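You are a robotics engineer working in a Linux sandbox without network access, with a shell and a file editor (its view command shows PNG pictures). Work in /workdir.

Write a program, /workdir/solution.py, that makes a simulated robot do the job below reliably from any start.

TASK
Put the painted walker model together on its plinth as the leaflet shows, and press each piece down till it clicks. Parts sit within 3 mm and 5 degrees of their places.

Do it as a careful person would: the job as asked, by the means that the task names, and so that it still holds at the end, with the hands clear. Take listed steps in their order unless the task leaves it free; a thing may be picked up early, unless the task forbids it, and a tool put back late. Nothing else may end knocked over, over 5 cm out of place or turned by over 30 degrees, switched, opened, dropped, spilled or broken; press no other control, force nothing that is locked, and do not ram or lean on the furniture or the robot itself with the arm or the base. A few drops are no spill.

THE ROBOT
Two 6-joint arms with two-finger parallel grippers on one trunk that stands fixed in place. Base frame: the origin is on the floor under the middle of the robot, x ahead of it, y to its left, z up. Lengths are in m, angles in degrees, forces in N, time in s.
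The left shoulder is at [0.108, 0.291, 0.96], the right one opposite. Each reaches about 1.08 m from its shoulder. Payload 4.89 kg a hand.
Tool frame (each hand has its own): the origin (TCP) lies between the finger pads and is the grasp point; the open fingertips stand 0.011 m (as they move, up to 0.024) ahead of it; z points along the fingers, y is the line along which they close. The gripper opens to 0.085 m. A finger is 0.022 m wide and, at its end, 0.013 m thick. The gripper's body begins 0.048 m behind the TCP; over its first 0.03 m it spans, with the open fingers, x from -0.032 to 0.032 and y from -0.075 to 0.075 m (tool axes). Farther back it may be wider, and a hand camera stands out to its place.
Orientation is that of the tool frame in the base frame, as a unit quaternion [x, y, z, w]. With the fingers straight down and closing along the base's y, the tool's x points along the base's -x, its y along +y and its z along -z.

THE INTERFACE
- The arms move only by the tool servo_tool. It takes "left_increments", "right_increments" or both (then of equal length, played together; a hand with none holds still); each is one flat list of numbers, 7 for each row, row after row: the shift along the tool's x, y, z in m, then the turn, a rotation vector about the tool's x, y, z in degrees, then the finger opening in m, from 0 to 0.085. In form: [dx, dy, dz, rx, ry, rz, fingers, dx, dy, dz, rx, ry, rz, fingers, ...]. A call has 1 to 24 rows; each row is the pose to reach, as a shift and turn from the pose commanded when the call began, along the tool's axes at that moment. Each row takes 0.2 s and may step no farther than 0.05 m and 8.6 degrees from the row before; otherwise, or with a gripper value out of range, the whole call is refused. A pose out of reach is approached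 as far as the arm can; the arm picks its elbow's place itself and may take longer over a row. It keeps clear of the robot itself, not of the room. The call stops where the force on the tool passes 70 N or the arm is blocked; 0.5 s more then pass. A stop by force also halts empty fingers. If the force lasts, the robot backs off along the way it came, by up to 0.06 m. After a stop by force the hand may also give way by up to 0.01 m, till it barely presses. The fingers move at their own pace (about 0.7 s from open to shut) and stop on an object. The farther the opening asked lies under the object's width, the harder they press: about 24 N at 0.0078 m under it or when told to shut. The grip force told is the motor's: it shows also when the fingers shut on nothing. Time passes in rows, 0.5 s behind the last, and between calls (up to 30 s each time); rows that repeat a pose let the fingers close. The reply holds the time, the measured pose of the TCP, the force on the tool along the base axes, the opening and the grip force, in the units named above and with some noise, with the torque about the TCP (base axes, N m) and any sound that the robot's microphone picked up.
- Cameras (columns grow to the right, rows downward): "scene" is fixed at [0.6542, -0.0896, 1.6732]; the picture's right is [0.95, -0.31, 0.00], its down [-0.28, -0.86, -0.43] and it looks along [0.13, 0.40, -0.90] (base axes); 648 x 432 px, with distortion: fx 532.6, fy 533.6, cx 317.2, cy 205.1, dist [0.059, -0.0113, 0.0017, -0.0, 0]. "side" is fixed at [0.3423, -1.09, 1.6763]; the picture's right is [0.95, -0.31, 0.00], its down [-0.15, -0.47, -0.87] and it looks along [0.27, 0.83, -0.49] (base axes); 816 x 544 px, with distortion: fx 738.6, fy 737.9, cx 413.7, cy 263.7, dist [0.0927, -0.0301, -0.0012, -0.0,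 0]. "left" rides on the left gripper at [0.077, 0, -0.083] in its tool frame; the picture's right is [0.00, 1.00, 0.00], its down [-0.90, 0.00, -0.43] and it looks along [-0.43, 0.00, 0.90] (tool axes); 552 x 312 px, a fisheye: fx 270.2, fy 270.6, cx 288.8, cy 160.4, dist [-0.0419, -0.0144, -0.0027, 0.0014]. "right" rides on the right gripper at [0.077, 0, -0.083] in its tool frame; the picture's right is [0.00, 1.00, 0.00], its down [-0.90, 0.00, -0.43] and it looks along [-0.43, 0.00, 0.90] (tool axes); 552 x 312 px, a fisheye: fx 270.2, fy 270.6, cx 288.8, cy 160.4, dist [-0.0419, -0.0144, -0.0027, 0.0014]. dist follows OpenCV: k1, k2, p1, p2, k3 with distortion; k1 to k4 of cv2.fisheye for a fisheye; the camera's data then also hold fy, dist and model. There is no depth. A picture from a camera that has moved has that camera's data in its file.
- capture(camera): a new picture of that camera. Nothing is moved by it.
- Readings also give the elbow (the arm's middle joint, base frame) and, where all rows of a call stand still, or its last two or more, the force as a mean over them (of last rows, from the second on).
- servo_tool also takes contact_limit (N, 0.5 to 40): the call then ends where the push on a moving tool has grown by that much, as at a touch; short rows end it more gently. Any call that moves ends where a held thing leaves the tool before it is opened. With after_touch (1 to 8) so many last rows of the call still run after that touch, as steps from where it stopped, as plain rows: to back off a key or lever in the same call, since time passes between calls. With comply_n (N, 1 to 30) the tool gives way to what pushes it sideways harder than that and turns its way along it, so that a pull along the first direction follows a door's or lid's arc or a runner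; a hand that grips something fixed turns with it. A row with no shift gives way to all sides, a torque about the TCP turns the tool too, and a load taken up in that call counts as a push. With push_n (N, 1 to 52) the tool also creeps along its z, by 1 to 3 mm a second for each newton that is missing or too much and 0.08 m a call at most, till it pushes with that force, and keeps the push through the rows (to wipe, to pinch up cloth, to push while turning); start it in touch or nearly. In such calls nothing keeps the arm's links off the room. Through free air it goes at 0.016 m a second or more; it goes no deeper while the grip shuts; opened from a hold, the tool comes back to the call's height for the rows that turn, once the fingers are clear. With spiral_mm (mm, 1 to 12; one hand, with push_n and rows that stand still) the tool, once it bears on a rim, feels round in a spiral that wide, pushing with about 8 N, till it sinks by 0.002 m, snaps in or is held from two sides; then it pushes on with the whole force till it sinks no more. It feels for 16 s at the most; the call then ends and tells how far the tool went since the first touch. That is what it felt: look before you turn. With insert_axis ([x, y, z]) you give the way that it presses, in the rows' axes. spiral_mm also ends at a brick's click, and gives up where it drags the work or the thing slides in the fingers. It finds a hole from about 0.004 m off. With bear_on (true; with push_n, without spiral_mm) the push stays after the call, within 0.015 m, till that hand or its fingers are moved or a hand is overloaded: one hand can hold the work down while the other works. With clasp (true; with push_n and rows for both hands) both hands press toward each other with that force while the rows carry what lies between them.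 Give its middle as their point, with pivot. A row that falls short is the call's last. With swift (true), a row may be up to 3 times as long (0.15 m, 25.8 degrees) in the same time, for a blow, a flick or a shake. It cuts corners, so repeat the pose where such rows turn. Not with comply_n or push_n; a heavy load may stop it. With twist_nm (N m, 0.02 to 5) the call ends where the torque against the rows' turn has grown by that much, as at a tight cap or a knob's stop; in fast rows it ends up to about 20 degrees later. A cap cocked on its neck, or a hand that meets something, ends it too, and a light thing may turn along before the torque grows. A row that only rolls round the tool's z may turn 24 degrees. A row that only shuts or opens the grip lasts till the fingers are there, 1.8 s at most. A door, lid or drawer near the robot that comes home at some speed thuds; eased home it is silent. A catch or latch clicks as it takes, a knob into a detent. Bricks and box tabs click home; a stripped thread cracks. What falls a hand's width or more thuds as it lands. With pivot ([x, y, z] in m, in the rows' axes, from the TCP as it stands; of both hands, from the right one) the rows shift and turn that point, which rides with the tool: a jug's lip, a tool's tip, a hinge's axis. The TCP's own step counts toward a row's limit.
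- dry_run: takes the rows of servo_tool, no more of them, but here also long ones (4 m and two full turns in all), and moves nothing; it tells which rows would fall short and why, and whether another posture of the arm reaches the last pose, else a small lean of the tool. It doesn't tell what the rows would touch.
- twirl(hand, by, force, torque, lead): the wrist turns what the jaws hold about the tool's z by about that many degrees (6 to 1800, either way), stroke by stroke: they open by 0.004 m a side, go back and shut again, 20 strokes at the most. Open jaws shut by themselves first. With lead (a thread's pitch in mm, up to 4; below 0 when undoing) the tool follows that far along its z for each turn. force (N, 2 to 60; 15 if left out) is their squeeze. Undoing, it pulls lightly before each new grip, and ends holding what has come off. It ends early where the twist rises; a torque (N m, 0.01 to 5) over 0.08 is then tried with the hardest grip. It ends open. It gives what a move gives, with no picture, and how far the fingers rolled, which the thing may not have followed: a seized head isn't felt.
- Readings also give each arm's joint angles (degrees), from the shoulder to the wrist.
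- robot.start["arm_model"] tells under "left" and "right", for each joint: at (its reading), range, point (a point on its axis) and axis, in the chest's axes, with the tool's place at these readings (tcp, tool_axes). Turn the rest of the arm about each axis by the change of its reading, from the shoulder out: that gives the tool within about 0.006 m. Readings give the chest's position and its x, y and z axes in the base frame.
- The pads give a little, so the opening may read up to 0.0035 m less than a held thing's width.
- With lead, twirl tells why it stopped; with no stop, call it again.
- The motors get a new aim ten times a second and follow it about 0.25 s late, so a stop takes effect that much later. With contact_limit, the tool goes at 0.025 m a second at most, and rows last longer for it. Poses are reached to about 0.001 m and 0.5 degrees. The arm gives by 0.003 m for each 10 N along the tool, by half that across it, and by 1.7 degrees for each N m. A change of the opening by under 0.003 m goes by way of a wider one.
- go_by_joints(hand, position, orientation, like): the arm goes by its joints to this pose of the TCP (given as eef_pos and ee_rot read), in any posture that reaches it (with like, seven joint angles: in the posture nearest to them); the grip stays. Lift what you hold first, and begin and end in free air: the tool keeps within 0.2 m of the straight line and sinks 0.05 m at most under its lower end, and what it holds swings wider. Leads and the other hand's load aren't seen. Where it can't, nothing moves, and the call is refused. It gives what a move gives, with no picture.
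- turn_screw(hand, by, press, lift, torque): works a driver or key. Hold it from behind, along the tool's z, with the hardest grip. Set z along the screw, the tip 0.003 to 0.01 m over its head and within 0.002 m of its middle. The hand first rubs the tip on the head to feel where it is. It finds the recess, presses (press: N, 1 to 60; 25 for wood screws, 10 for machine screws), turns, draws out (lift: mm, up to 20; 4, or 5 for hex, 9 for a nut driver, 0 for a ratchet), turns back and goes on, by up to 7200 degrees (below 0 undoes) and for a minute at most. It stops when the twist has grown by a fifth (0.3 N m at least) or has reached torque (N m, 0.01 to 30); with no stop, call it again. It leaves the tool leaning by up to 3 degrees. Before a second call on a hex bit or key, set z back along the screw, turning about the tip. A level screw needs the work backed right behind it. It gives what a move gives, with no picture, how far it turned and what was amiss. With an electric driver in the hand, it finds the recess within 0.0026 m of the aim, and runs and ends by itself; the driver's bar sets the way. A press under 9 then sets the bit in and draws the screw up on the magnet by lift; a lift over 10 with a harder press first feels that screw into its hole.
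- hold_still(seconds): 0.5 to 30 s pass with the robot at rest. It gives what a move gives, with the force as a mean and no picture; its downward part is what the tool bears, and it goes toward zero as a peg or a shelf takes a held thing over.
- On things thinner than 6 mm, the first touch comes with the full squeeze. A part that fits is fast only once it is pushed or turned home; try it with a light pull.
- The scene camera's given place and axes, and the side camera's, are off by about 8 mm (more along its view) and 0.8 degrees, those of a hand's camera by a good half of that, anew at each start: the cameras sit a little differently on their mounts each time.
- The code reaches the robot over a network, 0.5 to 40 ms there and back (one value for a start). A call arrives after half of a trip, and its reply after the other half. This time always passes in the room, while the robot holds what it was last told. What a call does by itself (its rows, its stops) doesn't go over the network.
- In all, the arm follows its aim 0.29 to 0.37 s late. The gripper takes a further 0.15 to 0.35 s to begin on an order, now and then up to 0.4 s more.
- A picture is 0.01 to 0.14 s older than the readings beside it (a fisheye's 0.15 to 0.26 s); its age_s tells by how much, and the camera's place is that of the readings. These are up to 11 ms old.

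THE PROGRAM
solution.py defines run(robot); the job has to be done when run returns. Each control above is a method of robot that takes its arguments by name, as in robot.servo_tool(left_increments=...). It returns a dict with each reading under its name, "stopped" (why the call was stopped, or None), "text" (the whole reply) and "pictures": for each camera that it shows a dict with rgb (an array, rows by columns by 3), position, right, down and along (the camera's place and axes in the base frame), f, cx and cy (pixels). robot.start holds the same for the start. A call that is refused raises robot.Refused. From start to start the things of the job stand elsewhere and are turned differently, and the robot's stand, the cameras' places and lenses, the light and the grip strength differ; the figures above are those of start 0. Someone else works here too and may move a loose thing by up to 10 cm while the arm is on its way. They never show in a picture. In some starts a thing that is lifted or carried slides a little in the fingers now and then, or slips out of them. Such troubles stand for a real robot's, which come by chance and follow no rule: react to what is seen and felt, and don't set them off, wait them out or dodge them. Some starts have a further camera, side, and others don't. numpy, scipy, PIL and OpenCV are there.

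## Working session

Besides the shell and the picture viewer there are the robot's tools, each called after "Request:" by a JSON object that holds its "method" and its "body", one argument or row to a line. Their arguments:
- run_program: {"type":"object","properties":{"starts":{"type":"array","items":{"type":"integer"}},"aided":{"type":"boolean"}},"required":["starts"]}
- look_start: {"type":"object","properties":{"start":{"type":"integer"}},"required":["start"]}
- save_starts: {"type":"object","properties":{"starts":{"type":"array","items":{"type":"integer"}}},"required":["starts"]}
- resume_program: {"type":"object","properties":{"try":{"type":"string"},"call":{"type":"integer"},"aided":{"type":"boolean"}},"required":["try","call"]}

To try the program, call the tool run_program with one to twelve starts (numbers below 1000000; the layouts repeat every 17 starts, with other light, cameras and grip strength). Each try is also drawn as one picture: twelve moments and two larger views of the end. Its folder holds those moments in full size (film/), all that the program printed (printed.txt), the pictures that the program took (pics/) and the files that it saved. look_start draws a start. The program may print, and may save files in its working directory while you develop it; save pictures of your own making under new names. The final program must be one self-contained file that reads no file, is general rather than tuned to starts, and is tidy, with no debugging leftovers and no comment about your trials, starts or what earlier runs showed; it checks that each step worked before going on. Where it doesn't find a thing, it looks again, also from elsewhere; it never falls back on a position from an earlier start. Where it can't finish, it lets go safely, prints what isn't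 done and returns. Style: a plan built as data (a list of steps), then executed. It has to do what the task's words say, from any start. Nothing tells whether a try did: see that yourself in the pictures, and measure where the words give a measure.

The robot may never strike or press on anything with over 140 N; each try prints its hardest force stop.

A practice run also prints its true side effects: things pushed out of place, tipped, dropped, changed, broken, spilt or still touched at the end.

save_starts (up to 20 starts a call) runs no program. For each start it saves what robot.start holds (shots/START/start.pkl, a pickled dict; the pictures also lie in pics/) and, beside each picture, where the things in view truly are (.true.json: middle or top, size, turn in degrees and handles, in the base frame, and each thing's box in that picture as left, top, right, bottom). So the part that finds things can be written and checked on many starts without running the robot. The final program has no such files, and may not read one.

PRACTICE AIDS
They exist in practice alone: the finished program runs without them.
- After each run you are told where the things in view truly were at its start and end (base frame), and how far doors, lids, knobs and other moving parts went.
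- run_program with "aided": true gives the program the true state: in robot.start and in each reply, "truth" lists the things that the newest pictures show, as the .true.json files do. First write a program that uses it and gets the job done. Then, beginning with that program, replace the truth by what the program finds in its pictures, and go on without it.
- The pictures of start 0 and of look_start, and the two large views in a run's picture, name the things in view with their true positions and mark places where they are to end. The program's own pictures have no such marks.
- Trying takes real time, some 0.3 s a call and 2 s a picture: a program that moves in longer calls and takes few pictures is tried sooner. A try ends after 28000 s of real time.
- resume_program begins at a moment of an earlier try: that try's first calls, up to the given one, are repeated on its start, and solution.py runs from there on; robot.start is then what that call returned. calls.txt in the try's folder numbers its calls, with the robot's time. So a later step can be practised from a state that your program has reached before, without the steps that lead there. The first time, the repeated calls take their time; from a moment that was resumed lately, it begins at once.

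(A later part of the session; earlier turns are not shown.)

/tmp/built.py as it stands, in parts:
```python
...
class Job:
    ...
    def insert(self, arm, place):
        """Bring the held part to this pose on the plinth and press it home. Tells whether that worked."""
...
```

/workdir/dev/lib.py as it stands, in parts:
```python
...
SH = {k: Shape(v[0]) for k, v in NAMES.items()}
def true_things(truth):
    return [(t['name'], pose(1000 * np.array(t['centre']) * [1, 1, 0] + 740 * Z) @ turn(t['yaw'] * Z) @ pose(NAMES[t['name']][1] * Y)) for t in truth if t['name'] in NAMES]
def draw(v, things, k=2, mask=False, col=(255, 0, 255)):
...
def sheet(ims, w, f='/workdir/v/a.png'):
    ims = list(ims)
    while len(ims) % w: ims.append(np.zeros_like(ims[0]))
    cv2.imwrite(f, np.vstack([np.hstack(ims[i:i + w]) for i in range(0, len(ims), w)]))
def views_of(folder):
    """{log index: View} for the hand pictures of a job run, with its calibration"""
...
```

```bash
cd /workdir && python3 dev/ev.py 012_start27 plinth,calibrated,found,looked 0 71 | cut -c1-140; for s in 21 22 24 25 26 29 30; do python3 dev/ev.py 012_start$s calibrated 0 40; done; cat > /tmp/q.py <<'E'
import sys; sys.path.insert(0,'/workdir/dev')
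from lib import *
log,E,get=views_of('/workdir/runs/012_start27')
caps=[i for i,(n,kw,o) in enumerate(log) if n=='capture']
P=[d for w,i,d in E if w=='calibrated'][0]['plinth']
th=[(SH[n],T) for n,T in true_things(log[0][2]['truth'])]
sheet([draw(get(i),th,1) for i in caps[1:13]],3)
E
python3 /tmp/q.py
```

```text
3 plinth 0.49 rough [16.8 13.4 -20.3 |-0.0 0.0 -0.4]
18 calibrated left [-1.65 -1.13  7.7  -0.46 -0.2  -0.25 -2.58] [703.54 214.28 741.06] [0.93 0.98 1.08]
44 looked n=6
55 looked n=5
70 looked n=7
70 found red dome 0.74 at (916.3 68.3 741.1) tilt 0 ['0.57@243', '0.57@244', '0.45@236']
70 found engine 0.62 at (824.9 -17.5 741.1) tilt 0 ['0.31@284', '0.18@663', '0.14@649']
70 found yellow dome 0.59 at (847.9 56.4 741.1) tilt 0 ['0.31@178', '0.22@171']
70 found cockpit 0.58 at (835.6 476.6 741.0) tilt 0 ['0.45@0', '0.43@0', '0.40@0']
70 found torso 0.57 at (840.3 175.4 741.0) tilt 0 ['0.41@0', '0.10@189', '0.10@214']
70 found claw arm 0.48 at (936.5 15.2 741.1) tilt 0 ['0.33@317', '0.27@333', '0.20@316']
70 found yellow leg 0.48 at (671.2 75.7 741.1) tilt 0 ['0.34@1', '0.30@383', '0.19@267']
70 found hip block 0.47 at (756.3 388.7 741.1) tilt 0 ['0.19@595', '0.17@300', '0.14@251']
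70 found drill arm 0.46 at (846.7 318.9 741.0) tilt 0 ['0.27@2', '0.22@326', '0.18@13']
70 found red leg 0.46 at (945.1 343.0 741.0) tilt 0 ['0.32@4', '0.24@1', '0.13@534']
70 found exhaust pipe 0.44 at (960.0 119.6 741.1) tilt 0 ['0.43@67', '0.14@17', '0.11@338']
70 found exhaust pipe 0.43 at (963.0 186.0 741.0) tilt 0 ['0.43@0', '0.14@68', '0.11@385']
70 found radar dish 0.30 at (892.4 -98.1 741.1) tilt 0 ['0.13@412', '0.12@481', '0.12@220']
70 found signal pod 0.13 at (1053.0 374.3 741.0) tilt 0 ['0.15@496', '0.13@0', '0.13@141']
18 calibrated left [ 0.56  1.69  5.77 -0.34 -0.14 -0.07 -7.75] [798.26 179.06 740.51] [1.03 0.99 0.98]
18 calibrated left [  3.95   1.17  10.61  -0.27  -0.21   0.47 -10.96] [761.85 275.05 740.8 ] [1.   1.   1.01]
18 calibrated left [-2.46  0.17  7.37  0.25  0.01 -0.14 -9.16] [811.9  174.82 740.92] [0.94 1.   1.06]
18 calibrated left [-0.32  0.9   2.38 -0.54  0.16 -0.26 -3.69] [727.49 175.81 740.73] [0.99 1.   1.02]
18 calibrated left [ 0.07  1.48 -0.97 -0.1   0.5  -0.33 -1.46] [745.53 277.14 740.81] [0.96 0.99 1.06]
18 calibrated left [ 3.75  1.83 -6.9   0.21 -0.14 -0.38 -0.37] [793.89 177.65 740.98] [0.99 1.   1.  ]
18 calibrated right [-3.81  0.54  1.2   0.51 -0.14  0.17 -1.92] [ 768.58 -308.83  741.22] [0.99 0.99 1.01]
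```

View /workdir/v/a.png

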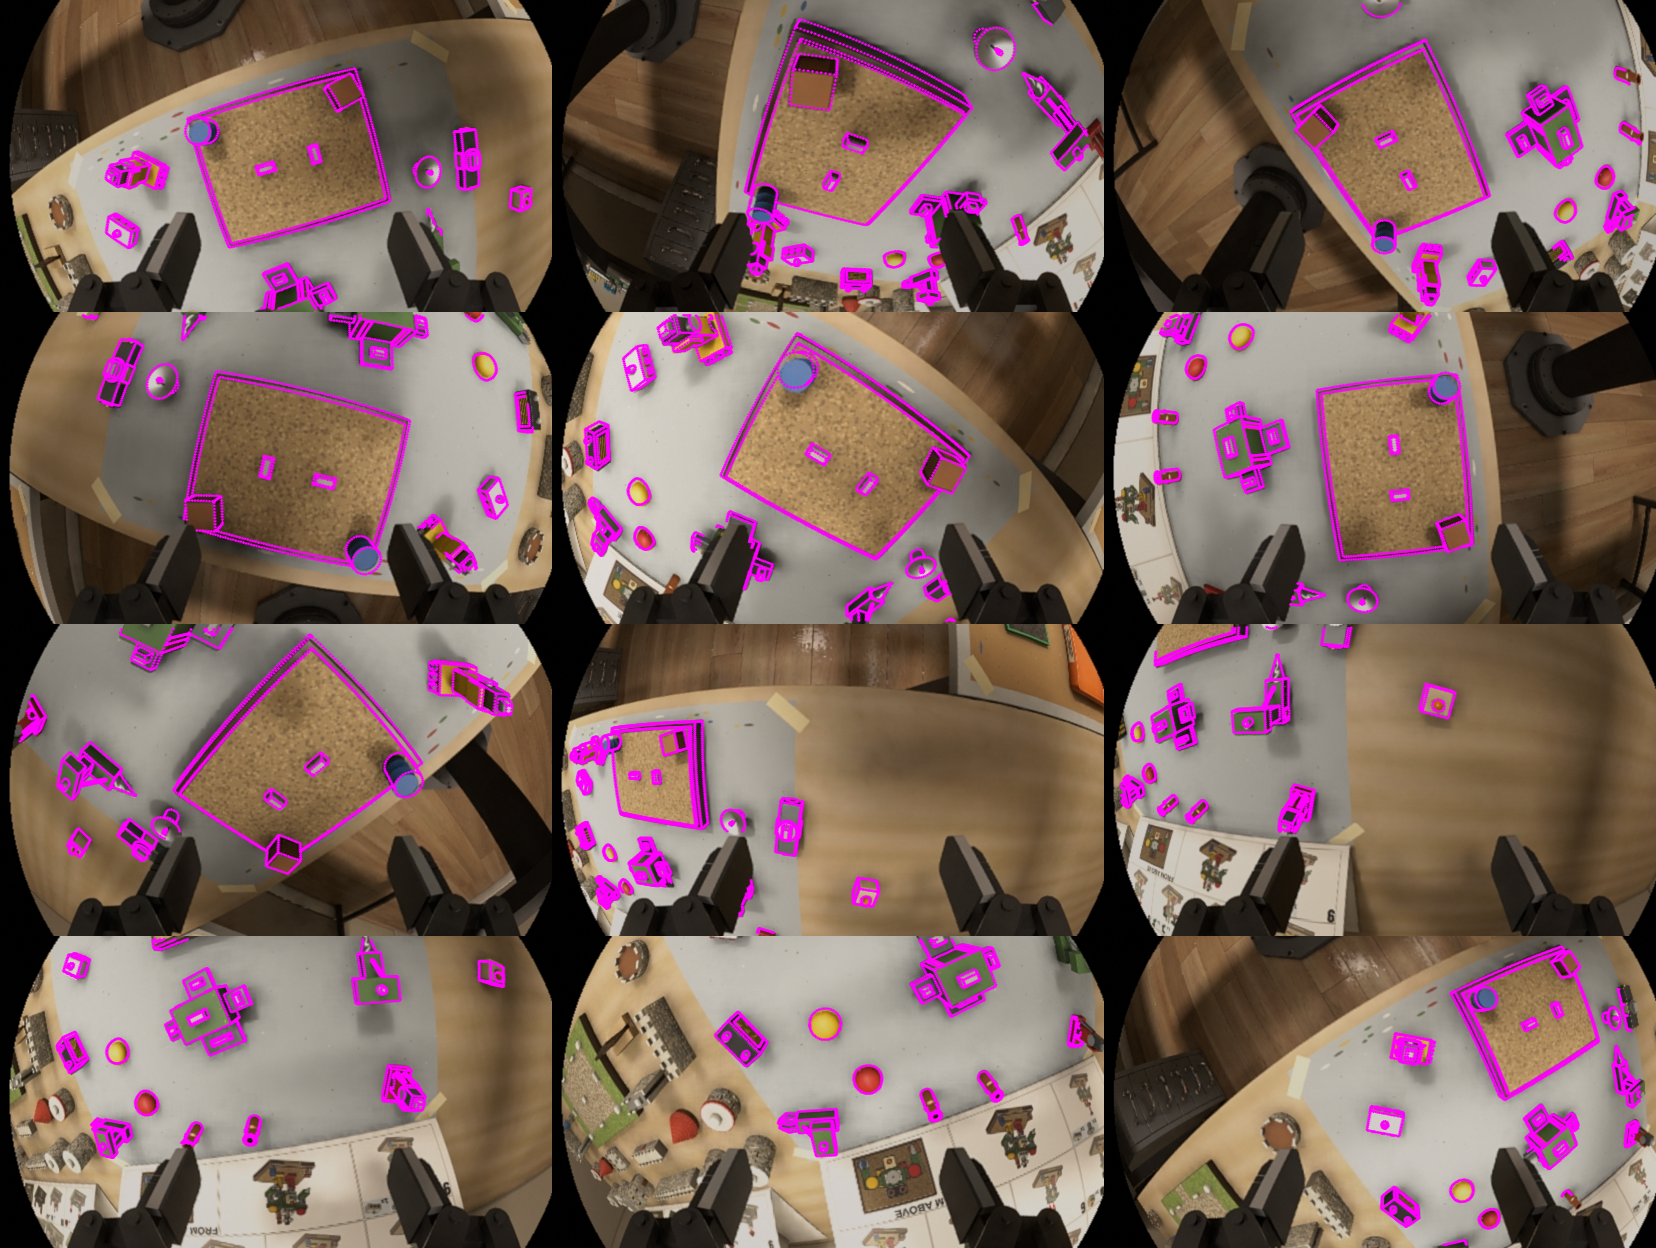

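```bash
cd /workdir && wc -l src/* && cat src/10_math.py src/20_shape.py src/30_parts.py
```

```text
   58 src/10_math.py
  143 src/20_shape.py
   82 src/30_parts.py
   83 src/35_kit.py
   33 src/40_hand.py
  228 src/50_view.py
  197 src/60_find.py
  128 src/70_arm.py
  240 src/80_room.py
  417 src/90_job.py
 1609 total
import contextlib
import itertools
from dataclasses import dataclass
from functools import cache, cached_property

import cv2
import numpy as np
from scipy.optimize import least_squares
from scipy.spatial import ConvexHull, cKDTree
from scipy.spatial.transform import Rotation

X, Y, Z = np.eye(3)
inv = np.linalg.inv
norm = np.linalg.norm


# --------------------------------------------------------------------------------------
# Poses: 4 x 4 matrices, lengths in mm, angles in degrees
# --------------------------------------------------------------------------------------

def unit(v):
    return v / (norm(v, axis=-1, keepdims=True) + 1e-12)


def pose(position=(0, 0, 0), rotation=np.eye(3)):
    T = np.eye(4)
    T[:3, :3], T[:3, 3] = rotation, position
    return T


def turn(rotvec):
    return pose(rotation=cv2.Rodrigues(np.radians(np.asarray(rotvec, float)))[0])


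def twist(six):
    """The pose given by a shift and a rotation vector."""
    return pose(six[:3]) @ turn(six[3:6])


def untwist(T):
    return np.r_[T[:3, 3], Rotation.from_matrix(T[:3, :3]).as_rotvec(degrees=True)]


def apply(T, points):
    return np.asarray(points) @ T[:3, :3].T + T[:3, 3]


def bearing(v):
    return np.degrees(np.arctan2(v[1], v[0]))


def angle(a, b):
    return np.degrees(np.arccos(np.clip(unit(a) @ unit(b), -1, 1)))


def lattice(*axes):
    return np.stack(np.meshgrid(*axes, indexing="ij"), -1).astype(float)


# --------------------------------------------------------------------------------------
# Solids: a paint and a stack of rings of corners, convex as a whole
# --------------------------------------------------------------------------------------

def prism(paint, z0, z1, *corners):
    return paint, np.array([[(x, y, z) for x, y in corners] for z in (z0, z1)], float)


def box(paint, x0, x1, y0, y1, z0, z1):
    return prism(paint, z0, z1, (x0, y0), (x1, y0), (x1, y1), (x0, y1))


def block(paint, x, y, half_x, half_y, z0, z1):
    return box(paint, x - half_x, x + half_x, y - half_y, y + half_y, z0, z1)


def lathe(paint, x, y, *profile, sides=16):
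    """A round solid about an upright axis; the profile lists (height, radius)."""
    a = np.arange(sides) * 2 * np.pi / sides
    ring = np.c_[np.cos(a), np.sin(a), 0 * a] * 2 / (1 + np.cos(np.pi / sides))
    return paint, np.array([ring * r + (x, y, z) for z, r in profile])


def rod(paint, start, end, radius, end_radius=None, sides=12):
    way = np.subtract(end, start)
    w = unit(way)
    u = unit(np.cross(w, Z if abs(w[2]) < 0.9 else X))
    rings = lathe(paint, 0, 0, (0, radius), (norm(way), end_radius or radius), sides=sides)[1]
    return paint, rings @ [u, np.cross(w, u), w] + start


def tab(x, y, z, half_x, half_y):
    """A square stud with a chamfered top."""
    foot = block("stud", x, y, half_x, half_y, z, z + STUD - 2.5)[1]
    top = block("stud", x, y, half_x - 1.2, half_y - 1.2, z, z + STUD)[1][1:]
    return "stud", np.concatenate([foot, top])


def pin(x, y, z, radius):
    """A round stud with a chamfered top."""
    return lathe("stud", x, y, (z, radius), (z + STUD - 2.5, radius), (z + STUD, radius - 1), sides=10)


def moved(T, solid):
    return solid[0], apply(T, solid[1])


class Shape:
    """A rigid body made of convex solids, with its faces and points along its edges."""

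    def __init__(self, solids):
        self.solids = solids
        normals, offsets, paints, edges, self.faces = [], [], [], [], []
        for paint, rings in solids:
            levels, sides, _ = rings.shape
            ahead = np.roll(rings, -1, 1)
            walls = np.cross(ahead[1:] - rings[:-1], rings[1:] - ahead[:-1]).reshape(-1, 3)
            caps = np.cross(rings[[0, -1]], ahead[[0, -1]]).sum(1)
            on_face = np.r_[rings[[0, -1], 0], rings[:-1].reshape(-1, 3)]
            n = unit(np.r_[caps, walls])
            n *= np.sign(((on_face - rings.mean((0, 1))) * n).sum(1))[:, None]
            first = len(normals)
            face = first + np.r_[np.zeros(sides), 2 + np.arange(len(walls)), np.ones(sides)]
            face = face.astype(int).reshape(levels + 1, sides)
            for level, i in itertools.product(range(levels), range(sides)):
                edges.append((rings[level, i], ahead[level, i], face[level, i], face[level + 1, i]))
                if level < levels - 1:
                    edges.append((rings[level, i], rings[level + 1, i], face[level + 1, i - 1], face[level + 1, i]))
            self.faces.append(slice(first, first + len(n)))
            normals += list(n)
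            offsets += list((n * on_face).sum(1))
            paints += [paint] * len(n)
        self.normals, self.offsets, self.paints = np.array(normals), np.array(offsets), np.array(paints + [""])
        self.corners = np.concatenate([rings.reshape(-1, 3) for _, rings in solids])
        self.middle = (self.corners.min(0) + self.corners.max(0)) / 2
        self.radius = norm(self.corners - self.middle, axis=1).max()

        start, end, left, right = map(np.array, zip(*edges))
        length = norm(end - start, axis=1)
        count = np.maximum(1, np.round(length / 2)).astype(int)
        edge = np.repeat(np.arange(len(count)), count)
        share = np.concatenate([(np.arange(c) + 0.5) / c for c in count])
        self.edge_points = start[edge] + (end - start)[edge] * share[:, None]
        self.edge_ways = unit(end - start)[edge]
        self.edge_lengths = (length / count)[edge]
        self.edge_normals = self.normals[left[edge]], self.normals[right[edge]]

    def cast(self, origin, ways):
        """Distance to, and number of, the first face that each ray meets (inf and -1 for none)."""
        slope = (self.normals @ ways.T).astype(np.float32)
        slope[slope == 0] = 1e-9
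        far = (self.offsets - self.normals @ origin).astype(np.float32)[:, None] / slope
        entry, leave = np.where(slope < 0, far, -np.inf), np.where(slope > 0, far, np.inf)
        distance, face = np.full(len(ways), np.inf), np.full(len(ways), -1)
        for own in self.faces:
            enter = entry[own].max(0)
            hit = np.flatnonzero((enter > 0) & (enter < np.minimum(leave[own].min(0), distance)))
            distance[hit], face[hit] = enter[hit], own.start + entry[own, hit].argmax(0)
        return distance, face

    def clearance(self, points):
        """How far each point lies outside the shape (at the least); below 0 inside it."""
        beyond = self.normals @ points.T - self.offsets[:, None]
        return np.min([beyond[own].max(0) for own in self.faces], 0)

    def outline(self, eye):
        """The edges that show from a place: points, their directions, and weights."""
        rays = self.edge_points - eye
        left, right = self.edge_normals
        front_left, front_right = (left * rays).sum(1) < 0, (right * rays).sum(1) < 0
        i = np.flatnonzero((front_left != front_right) | (front_left & ((left * right).sum(1) < 0.6)))
        i = i[self.cast(eye, unit(rays[i]))[0] > norm(rays[i], axis=1) - 0.4]
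        across = np.cross(unit(rays[i]), self.edge_ways[i])
        a, b = np.split(self.cast(eye, unit(np.r_[rays[i] + 0.6 * unit(across), rays[i] - 0.6 * unit(across)]))[1], 2)
        one_paint = self.paints[a] == self.paints[b]
        shows = ~one_paint | ((a >= 0) & ((self.normals[a] * self.normals[b]).sum(1) < 0.6))
        weights = norm(across, axis=1) * self.edge_lengths[i] * np.where(one_paint, 0.2, 0.5)
        return self.edge_points[i][shows], self.edge_ways[i][shows], weights[shows]

    def skin(self, eye, pitch):
        """Points spread over what shows from a place, with their face numbers."""
        w = unit(self.middle - eye)
        u = unit(np.cross(w, X if abs(w[0]) < 0.7 else Y))
        span = np.arange(-self.radius, self.radius, pitch)
        ways = unit(self.middle - eye + lattice(span, span).reshape(-1, 2) @ [u, np.cross(w, u)])
        distance, face = self.cast(eye, ways)
        return eye + ways[face >= 0] * distance[face >= 0, None], face[face >= 0]

    @cached_property
    def centroid(self):
        spans = (np.arange(low + 0.5, high, 1.5) for low, high in zip(self.corners.min(0), self.corners.max(0)))
        points = lattice(*spans).reshape(-1, 3)
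        return points[self.clearance(points) < 0].mean(0)

    @cached_property
    def cloud(self):
        """Points about 3 mm apart all over the surface."""
        eyes = self.middle + 2000 * unit(lattice(*[(-1, 1)] * 3).reshape(-1, 3))
        points = np.concatenate([self.edge_points] + [self.skin(eye, 3)[0] for eye in eyes])
        points = points[self.clearance(points) > -0.5]
        return points[np.unique(np.round(points / 3), axis=0, return_index=True)[1]]


# --------------------------------------------------------------------------------------
# The kit. Each part stands on z = 0 and faces -y.
# --------------------------------------------------------------------------------------

STUD = 7.5
SAND = 21.2


def plinth():
    return [block("brown", 0, 0, 74.4, 59.4, 0, 16.7), block("sand", 0, 0, 69.3, 54.4, 16.7, SAND),
            tab(-20, 0, SAND, 3.5, 7), tab(20, 0, SAND, 7, 3.5),
            lathe("blue", 58.9, -42.6, (SAND, 9.9), (45, 9.9)),
            moved(pose((-54.8, -40, 0)) @ turn(13.4 * Z), block("clay", 0, 0, 10.2, 10.2, SAND, 40.2))]


def leg(paint):
    return [box(paint, -11.6, 11.6, -20.5, 13.8, 0, 10), block(paint, 0, 0, 8.1, 8.8, 10, 38.2),
            box(paint, -7.2, 7.2, -12.4, -9.3, 33, 47.7), block("iron", 0, 0, 6.7, 6.7, 38.2, 57.1),
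            rod("steel", (-9.3, 0, 40.4), (9.3, 0, 40.4), 6.7), rod("iron", (-9, 0, 13.2), (9, 0, 13.2), 5.5),
            tab(0, 0, 57.1, 3.9, 3.9),
            *[box("iron", x - 2.5, x + 2.5, -24.6, -20.5, 0.4, 5) for x in (-8, 0, 8)],
            *[rod("steel", (x, 10, 10), (x, 8.2, 33), 1.3, sides=6) for x in (-4.5, 4.5)]]


def hip():
    return [block("iron", 0, 0, 29.5, 10.7, 0, 13), lathe("steel", 0, 0, (13, 10.5), (17.5, 10.5)),
            block("cream", 0, 0, 7.7, 12.4, 0.5, 12), rod("brass", (-31.2, 0, 6.5), (31.2, 0, 6.5), 5.3),
            tab(0, 0, 17.3, 6.9, 4.4)]


def torso():
    return [block("green", 0, 0, 22.3, 16.5, 0, 37), tab(0, 0, 37.2, 7.9, 3.9),
            box("iron", -12.9, 12.9, -39.8, -16.5, 0.5, 5), tab(0, -29.7, 5.2, 5.9, 3.4),
            box("iron", -19.2, 19.2, 16.5, 39, 0.5, 5), tab(0, 29, 5.2, 9.8, 2.8),
            box("iron", -40.5, -22.3, -8.6, 8.6, 14, 21.5), tab(-32.8, 0, 21.3, 3, 5.4),
            box("iron", 22.3, 40.5, -8.6, 8.6, 14, 21.5), tab(32.8, 0, 21.3, 4.4, 3.4),
            box("red", -16.9, -13, -16.9, -16.5, 3.8, 35.7), box("yellow", 13, 16.9, -16.9, -16.5, 3.8, 35.7)]


def arm(side):
    x = 8.4 * side
    solids = [block("green", -1.05 * side, 0, 17.2, 9.7, 40.1, 50.9), pin(0.45 * side, 0, 50.9, 3.3),
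              block("iron", x, 0, 5.5, 6.5, 14.8, 40.1), box("green", x - 9, x + 9, -31.7, 10.5, 0, 14.8),
              rod("steel", (x, -24.7, 14.8), (x, -7.6, 40.1), 1.2, sides=6),
              rod("brass", (x + 9 * side, 2, 7.7), (x + 10.7 * side, 2, 7.7), 5.3)]
    if side < 0:
        return solids + [rod("steel", (x, -31.7, 7.7), (x, -55.7, 7.7), 7.2, 0.3)]
    jaw = [[(3.2, -31.7), (8.7, -31.7), (10.8, -43.6), (6.2, -43.6)],
           [(6.2, -43.6), (10.8, -43.6), (3.8, -53), (2.8, -53)]]
    return solids + [prism("steel", 3.9, 11.2, *[(x + k * a, b) for a, b in piece]) for piece in jaw for k in (-1, 1)]


def cockpit():
    return [block("cream", 0, 0, 11.7, 11.6, 0, 22.2), box("cyan", -8.6, 8.6, -11.8, -11.6, 11.8, 18.5),
            lathe("orange", 0, -2.7, (22.2, 4.9), (28.2, 4.7), (30.9, 3), (32.2, 1), sides=12)]


def engine():
    return [block("black", 0, 0, 20.5, 10, 0, 25), block("grille", 0, 0, 15.9, 10.4, 3, 20.4),
            pin(-12, 0, 25, 2.8), pin(12, 0, 25, 2.8)]


def pipe():
    return [lathe("copper", 0, 0, (0, 6.4), (22, 6.4)), lathe("copper", 0, 0, (22, 7.3), (23.5, 5.4)),
            lathe("copper", 0, 0, (23.5, 5.4), (35, 5.4)), lathe("copper", 0, 0, (35, 5.4), (37.4, 6.6)),
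            lathe("black", 0, 0, (37.4, 4.4), (37.5, 4.4))]


def dome(paint):
    return [lathe(paint, 0, 0, (0, 13.8), (2, 13.8), (8, 12.9), (12, 10.9), (14.7, 6.5), (16, 3), sides=20)]


def pod():
    return [block("white", 0, 0, 16.5, 10.5, 0, 14.9), pin(0, 0, 15.1, 2.8),
            *[rod("red", (x, -12.7, 7.9), (x, 12.7, 7.9), 2.7, sides=8) for x in (-9.9, 0, 9.9)]]


def dish():
    return [lathe("iron", 0, 0, (0, 6.4), (11.1, 6.4)), lathe("steel", 0, 0, (11.1, 4), (19.4, 14), sides=20),
            lathe("brass", 0, 0, (19.4, 0.7), (24.6, 1.5), sides=6)]
```

```bash
cd /workdir && cat src/35_kit.py src/40_hand.py src/50_view.py
```

```text
@dataclass(frozen=True)
class Grip:
    """Where the pads go on a standing part: about the upright through (x, y), down to the
    height `low`, closing along `bearing` (0 for x, 90 for y) till they are `width` apart."""
    bearing: float
    width: float
    low: float
    x: float = 0
    y: float = 0


@dataclass(frozen=True, eq=False)
class Rest:
    """One way in which a shape can lie on a table at z = 0."""
    pose: np.ndarray


UPRIGHT = Rest(np.eye(4))


@dataclass(frozen=True, eq=False)
class Kind:
    """A sort of part. It looks the same again after a turn by `period`; 0 if it is round."""
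    name: str
    shape: Shape
    period: float
    grips: tuple = ()

    @cached_property
    def twins(self):
        return [turn(yaw * Z) for yaw in np.arange(0, 360, self.period or 15)]

    @cached_property
    def falls(self):
        """The ways in which the part can lie when it has fallen over: on those faces of its
        hull that bring its weight lower than any face near them does."""
        faces = ConvexHull(self.shape.corners).equations
        downs, heights = faces[:, :3], -faces @ np.r_[self.shape.centroid, 1]
        taken, rests = [-Z], []
        for i in np.argsort(heights):
            lowest = heights[i] < heights[downs @ downs[i] > 0.94].min() + 0.01
            steady = (faces @ np.r_[self.shape.centroid + heights[i] * downs[i], 1]).max() < 0.01
            if lowest and steady and all(angle(apply(twin, downs[i]), down) > 20 for twin in self.twins for down in taken):
                taken.append(downs[i])
                down = downs[i] if self.period else np.array([norm(downs[i, :2]), 0, downs[i, 2]])
                T = turn(angle(down, -Z) * unit(np.cross(down + 1e-9 * X, -Z)))
                lying = apply(T, self.shape.corners)
                rests.append(Rest(pose(-np.r_[apply(T, self.shape.middle)[:2], lying[:, 2].min()]) @ T))
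        return rests


LEG_GRIPS = Grip(0, 18, 27), Grip(90, 20.5, 20, y=-1.5)
ARM_GRIPS = Grip(90, 19.8, 36), Grip(0, 34.4, 40)
DOME_GRIPS = Grip(90, 27.5, 1.2),

PLINTH = Kind("plinth", Shape(plinth()), 360)
RED_LEG = Kind("red leg", Shape(leg("red")), 360, LEG_GRIPS)
YELLOW_LEG = Kind("yellow leg", Shape(leg("yellow")), 360, LEG_GRIPS)
HIP = Kind("hip block", Shape(hip()), 180, (Grip(90, 22, 2), Grip(0, 60, 2)))
TORSO = Kind("torso", Shape(torso()), 360, (Grip(90, 33.9, 15), Grip(0, 45, 30)))
ENGINE = Kind("engine", Shape(engine()), 180, (Grip(0, 42, 5, y=3), Grip(90, 21, 3)))
COCKPIT = Kind("cockpit", Shape(cockpit()), 360, (Grip(0, 25, 4, y=-2), Grip(90, 25, 3)))
PIPE = Kind("exhaust pipe", Shape(pipe()), 0, (Grip(90, 13.6, 12),))
DRILL_ARM = Kind("drill arm", Shape(arm(-1)), 360, ARM_GRIPS)
CLAW_ARM = Kind("claw arm", Shape(arm(1)), 360, ARM_GRIPS)
RED_DOME = Kind("red dome", Shape(dome("red")), 0, DOME_GRIPS)
YELLOW_DOME = Kind("yellow dome", Shape(dome("yellow")), 0, DOME_GRIPS)
POD = Kind("signal pod", Shape(pod()), 180, (Grip(0, 33.9, 4), Grip(90, 22, 2)))
DISH = Kind("radar dish", Shape(dish()), 0, (Grip(90, 27.8, 6),))

# The leaflet: each part in its turn, with its place on the plinth.
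LEAFLET = [
    (RED_LEG, (-20, 0, 22.2)), (YELLOW_LEG, (20, 0, 22.2)),
    (HIP, (0, 0, 80.4)),
    (TORSO, (0, 0, 98.5)),
    (ENGINE, (0, 29, 104.5)), (COCKPIT, (0, -30, 104.5)),
    (PIPE, (-12, 29, 130.3)), (PIPE, (12, 29, 130.3)),
    (DRILL_ARM, (-43.5, 0, 80.5)), (CLAW_ARM, (43.5, 0, 80.5)),
    (RED_DOME, (-44, 0, 132.5)), (YELLOW_DOME, (44, 0, 132.5)),
    (POD, (0, 0, 136.6)), (DISH, (0, 0, 152.6)),
]

# --------------------------------------------------------------------------------------
# The gripper, in its tool frame
# --------------------------------------------------------------------------------------

def fingertip(opening):
    """How far the fingertips stand ahead of the TCP; they swing forward as they close."""
    return np.sqrt(57.15 ** 2 - (opening / 2 - 5.5) ** 2) - 32.9


@cache
def gripper(opening):
    inner, tip = opening / 2, fingertip(opening)
    link = prism("", -19.5, 19.5, (-88, 6), (-88, 19), (tip - 41, inner + 14), (tip - 41, inner - 1))
    finger = [box("", -11, 11, inner, inner + 7.5, tip - 37.5, tip),
              box("", -11, 11, inner + 7.5, inner + 13.5, tip - 40, tip - 6),
              box("", -14, 14, inner + 5, inner + 31, tip - 58, tip - 41),
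              box("", -14, 14, 54, 78, -98, -36),
              ("", link[1][..., ::-1])]
    return Shape(finger + [moved(turn(180 * Z), solid) for solid in finger] + [block("", 0, 0, 20, 42, -100, -49)])



@cache
def whole_hand(opening):
    """All that can touch things: the gripper, the sloping backs of its fingers, camera, plug and wrist."""
    inner, tip = opening / 2, fingertip(opening)
    outline = prism("", -13, 13, (tip - 6, inner + 7), (tip - 6, inner + 13), (tip - 28, inner + 33),
                    (tip - 58, inner + 33), (tip - 58, inner + 7))
    back = "", outline[1][..., ::-1]
    return Shape(gripper(opening).solids + [
        back, moved(turn(180 * Z), back), box("", 30, 100, -22, 22, -122, -83), box("", -56, -30, -22, 22, -127, -85),
        lathe("", 0, 0, (-190, 46), (-98, 46), sides=8), lathe("", 0, 0, (-300, 62), (-180, 62), sides=8)])

# --------------------------------------------------------------------------------------
# Pictures
# --------------------------------------------------------------------------------------

def camera_pose(picture):
    axes = Rotation.from_matrix(np.column_stack([picture[k] for k in ("right", "down", "along")]))
    return pose(1000 * np.asarray(picture["position"]), axes.as_matrix())


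class View:
    """A picture and its camera. `hand` is the (shape, pose) of the fingers that show in it."""

    def __init__(self, picture, told=None, hand=None, balance=1):
        self.rgb, self.hand, self.balance = picture["rgb"], hand, balance
        self.focal = np.array([picture["f"], picture["fy"]])
        self.centre = np.array([picture["cx"], picture["cy"]])
        self.dist = np.asarray(picture["dist"], float)
        self.fisheye = picture["model"] == "fisheye"
        self.told = camera_pose(picture) if told is None else told
        self.remount(np.zeros(6))

    def remount(self, mount):
        """Correct the camera's told place by a shift and turn in its own axes."""
        self.pose = self.told @ twist(mount)
        self.eye = self.pose[:3, 3]

    def bend(self, t):
        k, t2 = self.dist, t * t
        return 1 + t2 * (k[0] + t2 * (k[1] + t2 * (k[2] + t2 * k[3])))

    def project(self, points):
        q = (points - self.eye) @ self.pose[:3, :3]
        if self.fisheye:
            r = np.hypot(q[..., 0], q[..., 1]) + 1e-9
            t = np.minimum(np.arctan2(r, q[..., 2]), 1.5)
            xy = q[..., :2] * (t * self.bend(t) / r)[..., None]
        else:
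            k = self.dist
            a, b = np.moveaxis(np.clip(q[..., :2] / np.maximum(q[..., 2:], 1e-6), -1, 1), -1, 0)
            r2 = a * a + b * b
            g = 1 + r2 * (k[0] + r2 * (k[1] + r2 * k[4])) + 2 * (k[2] * b + k[3] * a)
            xy = np.stack([a * g + k[3] * r2, b * g + k[2] * r2], -1)
        return xy * self.focal + self.centre

    def on_level(self, pixels, z):
        """Where the rays through these pixels of a fisheye meet a level plane."""
        xy = (pixels - self.centre) / self.focal
        t = r = norm(xy, axis=-1, keepdims=True) + 1e-9
        for _ in range(8):
            t = r / self.bend(t)
        rays = np.concatenate([xy * np.sin(t) / r, np.cos(t)], -1) @ self.pose[:3, :3].T
        return self.eye + rays * (z - self.eye[2]) / rays[..., 2:]

    @cached_property
    def smooth(self):
        return cv2.GaussianBlur((self.rgb * self.balance).astype(np.float32), (0, 0), 0.6)

    @cached_property
    def streaks(self):
        return streaks(self.smooth, 6)

    @cached_property
    def busy(self):
        """1 where the picture is crowded with edges, as on things and not on the bare table."""
        light = cv2.GaussianBlur(np.log(self.smooth + 20), (0, 0), 0.8)
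        slope = norm(np.dstack([cv2.Sobel(light, -1, *order, scale=1 / 8) for order in ((1, 0), (0, 1))]), axis=2)
        disc = cv2.getStructuringElement(cv2.MORPH_ELLIPSE, (15, 15))
        return cv2.morphologyEx((slope > 0.035).astype(np.uint8), cv2.MORPH_CLOSE, disc)

    @cached_property
    def frame(self):
        """1 where the lens gives a picture."""
        mask = np.zeros(self.rgb.shape[:2], np.uint8)
        mask[3:-3, 3:-3] = 1
        if self.fisheye:
            rows, columns = np.indices(mask.shape)
            mask[np.hypot(columns - mask.shape[1] / 2, rows - mask.shape[0] / 2) > 0.47 * mask.shape[1]] = 0
        return mask

    @cached_property
    def free(self):
        """1 where the picture shows the room, and not the camera's own hand."""
        mask = self.frame.copy()
        if self.hand:
            shape, T = self.hand
            for _, rings in shape.solids:
                corners = apply(T, rings.reshape(-1, 3))
                pixels = self.project((corners[:, None] + corners).reshape(-1, 3) / 2)
                cv2.fillConvexPoly(mask, cv2.convexHull(np.round(pixels).astype(np.int32)), 0)
        return cv2.erode(mask, np.ones((9, 9), np.uint8))

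    def shows(self, points, others=()):
        """Which points lie in the picture, hidden neither by the hand nor by other (shape, pose)."""
        shown = read(self.frame, self.project(points)[None], cv2.INTER_NEAREST)[0] > 0
        rays = points - self.eye
        depth, ways = norm(rays, axis=1), unit(rays)
        for shape, T in [*others, *filter(None, [self.hand])]:
            near = shown & (norm(np.cross(ways, apply(T, shape.middle) - self.eye), axis=1) < shape.radius)
            if near.any():
                shown[near] = shape.cast(apply(inv(T), self.eye), ways[near] @ T[:3, :3])[0] > depth[near] - 1
        return shown


def read(image, pixels, interpolation=cv2.INTER_LINEAR):
    return cv2.remap(image, pixels.astype(np.float32), None, interpolation)


def white_balance(views, site):
    """The gains that give the plinth's sand its own colour."""
    sand = apply(site, lattice(np.arange(-35, 36, 2), np.arange(18, 45, 2), [SAND])[:, :, 0])
    seen = np.concatenate([read(view.rgb, view.project(sand)).reshape(-1, 3) for view in views])
    gains = np.divide((183, 153, 110), np.median(seen, 0) + 1e-6)
    return gains / gains.mean()


def calibrate(views, site, trusted=()):
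    """Find how a hand's camera really sits on its mount: so that all its pictures, and the
    trusted ones of another camera, show the grains of the plinth's sand in the same places."""
    pitch, half = 0.5, 14
    grid = lattice(np.arange(-95, 95, pitch), np.arange(-85, 85, pitch), [SAND])[:, :, 0]
    spots = [(round((x + 95) / pitch), round((y + 85) / pitch))
             for x in range(-54, 55, 12) for y in range(-42, 43, 12)
             if not (abs(x) > 40 and y < -20) and not (abs(x) < 36 and abs(y) < 14)]
    ground = apply(site, grid)
    everyone = [*trusted, *views]
    guess = np.zeros(7)
    for reach in (30, 6, 2):
        grains = []
        for view in views:
            view.remount(guess)
        for view in everyone:
            grey = read(view.smooth, view.project(ground + guess[6] * Z), cv2.INTER_CUBIC).mean(2)
            grains.append(cv2.GaussianBlur(grey, (0, 0), 1) - cv2.GaussianBlur(grey, (0, 0), 4))
        matches = []
        for (i, first), (j, second) in itertools.combinations(enumerate(everyone), 2):
            pairs = []
            for a, b in spots if second in views else ():
                wide = half + reach
                fit = cv2.matchTemplate(grains[j][a - wide:a + wide + 1, b - wide:b + wide + 1],
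                                        grains[i][a - half:a + half + 1, b - half:b + half + 1], cv2.TM_CCOEFF_NORMED)
                _, best, _, (c, r) = cv2.minMaxLoc(fit)
                if best > 0.6 and 0 < min(c, r) and max(c, r) < 2 * reach:
                    shift = r + summit(*fit[r - 1:r + 2, c]) - reach, c + summit(*fit[r, c - 1:c + 2]) - reach, 0
                    pairs.append(apply(site, grid[a, b] + pitch * np.array([(0, 0, 0), shift])) + guess[6] * Z)
            if pairs:
                here, there = np.array(pairs).transpose(1, 0, 2)
                matches.append((first, first.project(here), second, second.project(there)))
        if sum(len(match[1]) for match in matches) < 40:
            return None

        def misfit(six_and_level):
            for view in views:
                view.remount(six_and_level)
            z = ground[0, 0, 2] + six_and_level[6]
            gaps = [(one.on_level(p, z) - other.on_level(q, z))[:, :2].ravel() for one, p, other, q in matches]
            return np.r_[np.concatenate(gaps), six_and_level * (0.05, 0.05, 0.05, 0.4, 0.4, 0.4, 0.05)]

        guess = least_squares(misfit, guess, loss="cauchy", f_scale=1 if reach > 6 else 0.25).x
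    for view in views:
        view.remount(guess)
    return guess


def summit(before, peak, after):
    """Where a parabola through three samples peaks, counted from the middle one."""
    return 0.5 * (before - after) / np.minimum(before - 2 * peak + after, -1e-9)


def trace(view, points, ways, reach):
    """Look for an edge within `reach` pixels across each model edge. Gives the change of the
    pixel distance per mm that the point moves, that distance, and the edge's contrast."""
    pixels = view.project(points)
    per_mm = np.stack([view.project(points + 0.01 * axis) - pixels for axis in (X, Y, Z)], 1) / 0.01
    along = unit(np.einsum("ij,ijk->ik", ways, per_mm))
    across = along[:, ::-1] * (-1, 1)
    steps = np.arange(-reach - 1, reach + 1.01, 0.5)
    line = pixels[:, None] + steps[:, None] * across[:, None]
    profile = sum(read(view.smooth, line + k * along[:, None], cv2.INTER_CUBIC) for k in (-1, 0, 1)) / 3
    slope = norm(profile[:, 2:] - profile[:, :-2], axis=2)
    inner, steps = slope[:, 1:-1], steps[2:-2]
    peaks = (inner >= slope[:, 2:]) & (inner > slope[:, :-2])
    appeal = peaks * np.sqrt(inner) * np.exp(-0.5 * (steps / (0.6 * reach)) ** 2)
    best, each = appeal.argmax(1), np.arange(len(points))
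    found = peaks[each, best]
    offset = steps[best] + 0.5 * summit(*(slope[each, best + k] for k in range(3)))
    return np.einsum("ijk,ik->ij", per_mm, across), np.where(found, offset, 0), found * inner[each, best]


def edges_in(view, shape, T, others):
    points, ways, weights = shape.outline(apply(inv(T), view.eye))
    points = apply(T, points)
    shown = view.shows(points, others) if len(points) else []
    return points[shown], ways[shown] @ T[:3, :3].T, weights[shown]


def around(pitch, rings=1):
    """Shifts on a square grid, as starts for `align`."""
    steps = pitch * np.arange(-rings, rings + 1)
    return lattice(steps, steps, *[[0]] * 4).reshape(-1, 6)


def align(shape, T, views, others, doubt, pivot=None, starts=around(0, 0)):
    """Move a shape from the pose T till its edges lie on those in the pictures. `doubt` tells how
    far it may be off in each shift and turn, in the axes of `pivot` (level, if not given); the
    search begins at each of `starts`, and the best fit is taken."""
    pivot = pose(apply(T, shape.middle)) if pivot is None else pivot
    edges = [(view, *edges_in(view, shape, T, others)) for view in views]
    edges = [edge for edge in edges if len(edge[1])]
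    stiffness, fits = 1 / np.square(doubt), [(-np.inf, np.zeros(6))]
    for change in np.array(starts if edges else [], float):
        for reach in (4, 3, 2.5, 2, 2):
            move, terms = pivot @ twist(change) @ inv(pivot), []
            for view, points, ways, weights in edges:
                points = apply(move, points)
                gain, offsets, contrast = trace(view, points, ways @ move[:3, :3].T, reach)
                gain, lever = gain @ pivot[:3, :3], apply(inv(pivot), points) - change[:3]
                terms.append((np.c_[gain, np.radians(np.cross(lever, gain))], offsets, weights * np.minimum(contrast / 20, 1)))
            rows, offsets, weights = map(np.concatenate, zip(*terms))
            step = np.zeros(6)
            for slack in (0.5, 0.35, 0.25, 0.25):
                trust = weights / (1 + ((offsets - rows @ step) / (slack * reach)) ** 2)
                step = np.linalg.solve(rows.T @ (rows * trust[:, None]) + np.diag(stiffness),
                                       rows.T @ (trust * offsets) - stiffness * change)
            change += step
        fits.append((trust.sum() - stiffness @ change ** 2, change))
    #@ globals()['FITS'] = fits
    return pivot @ twist(max(fits, key=lambda fit: fit[0])[1]) @ inv(pivot) @ T
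```

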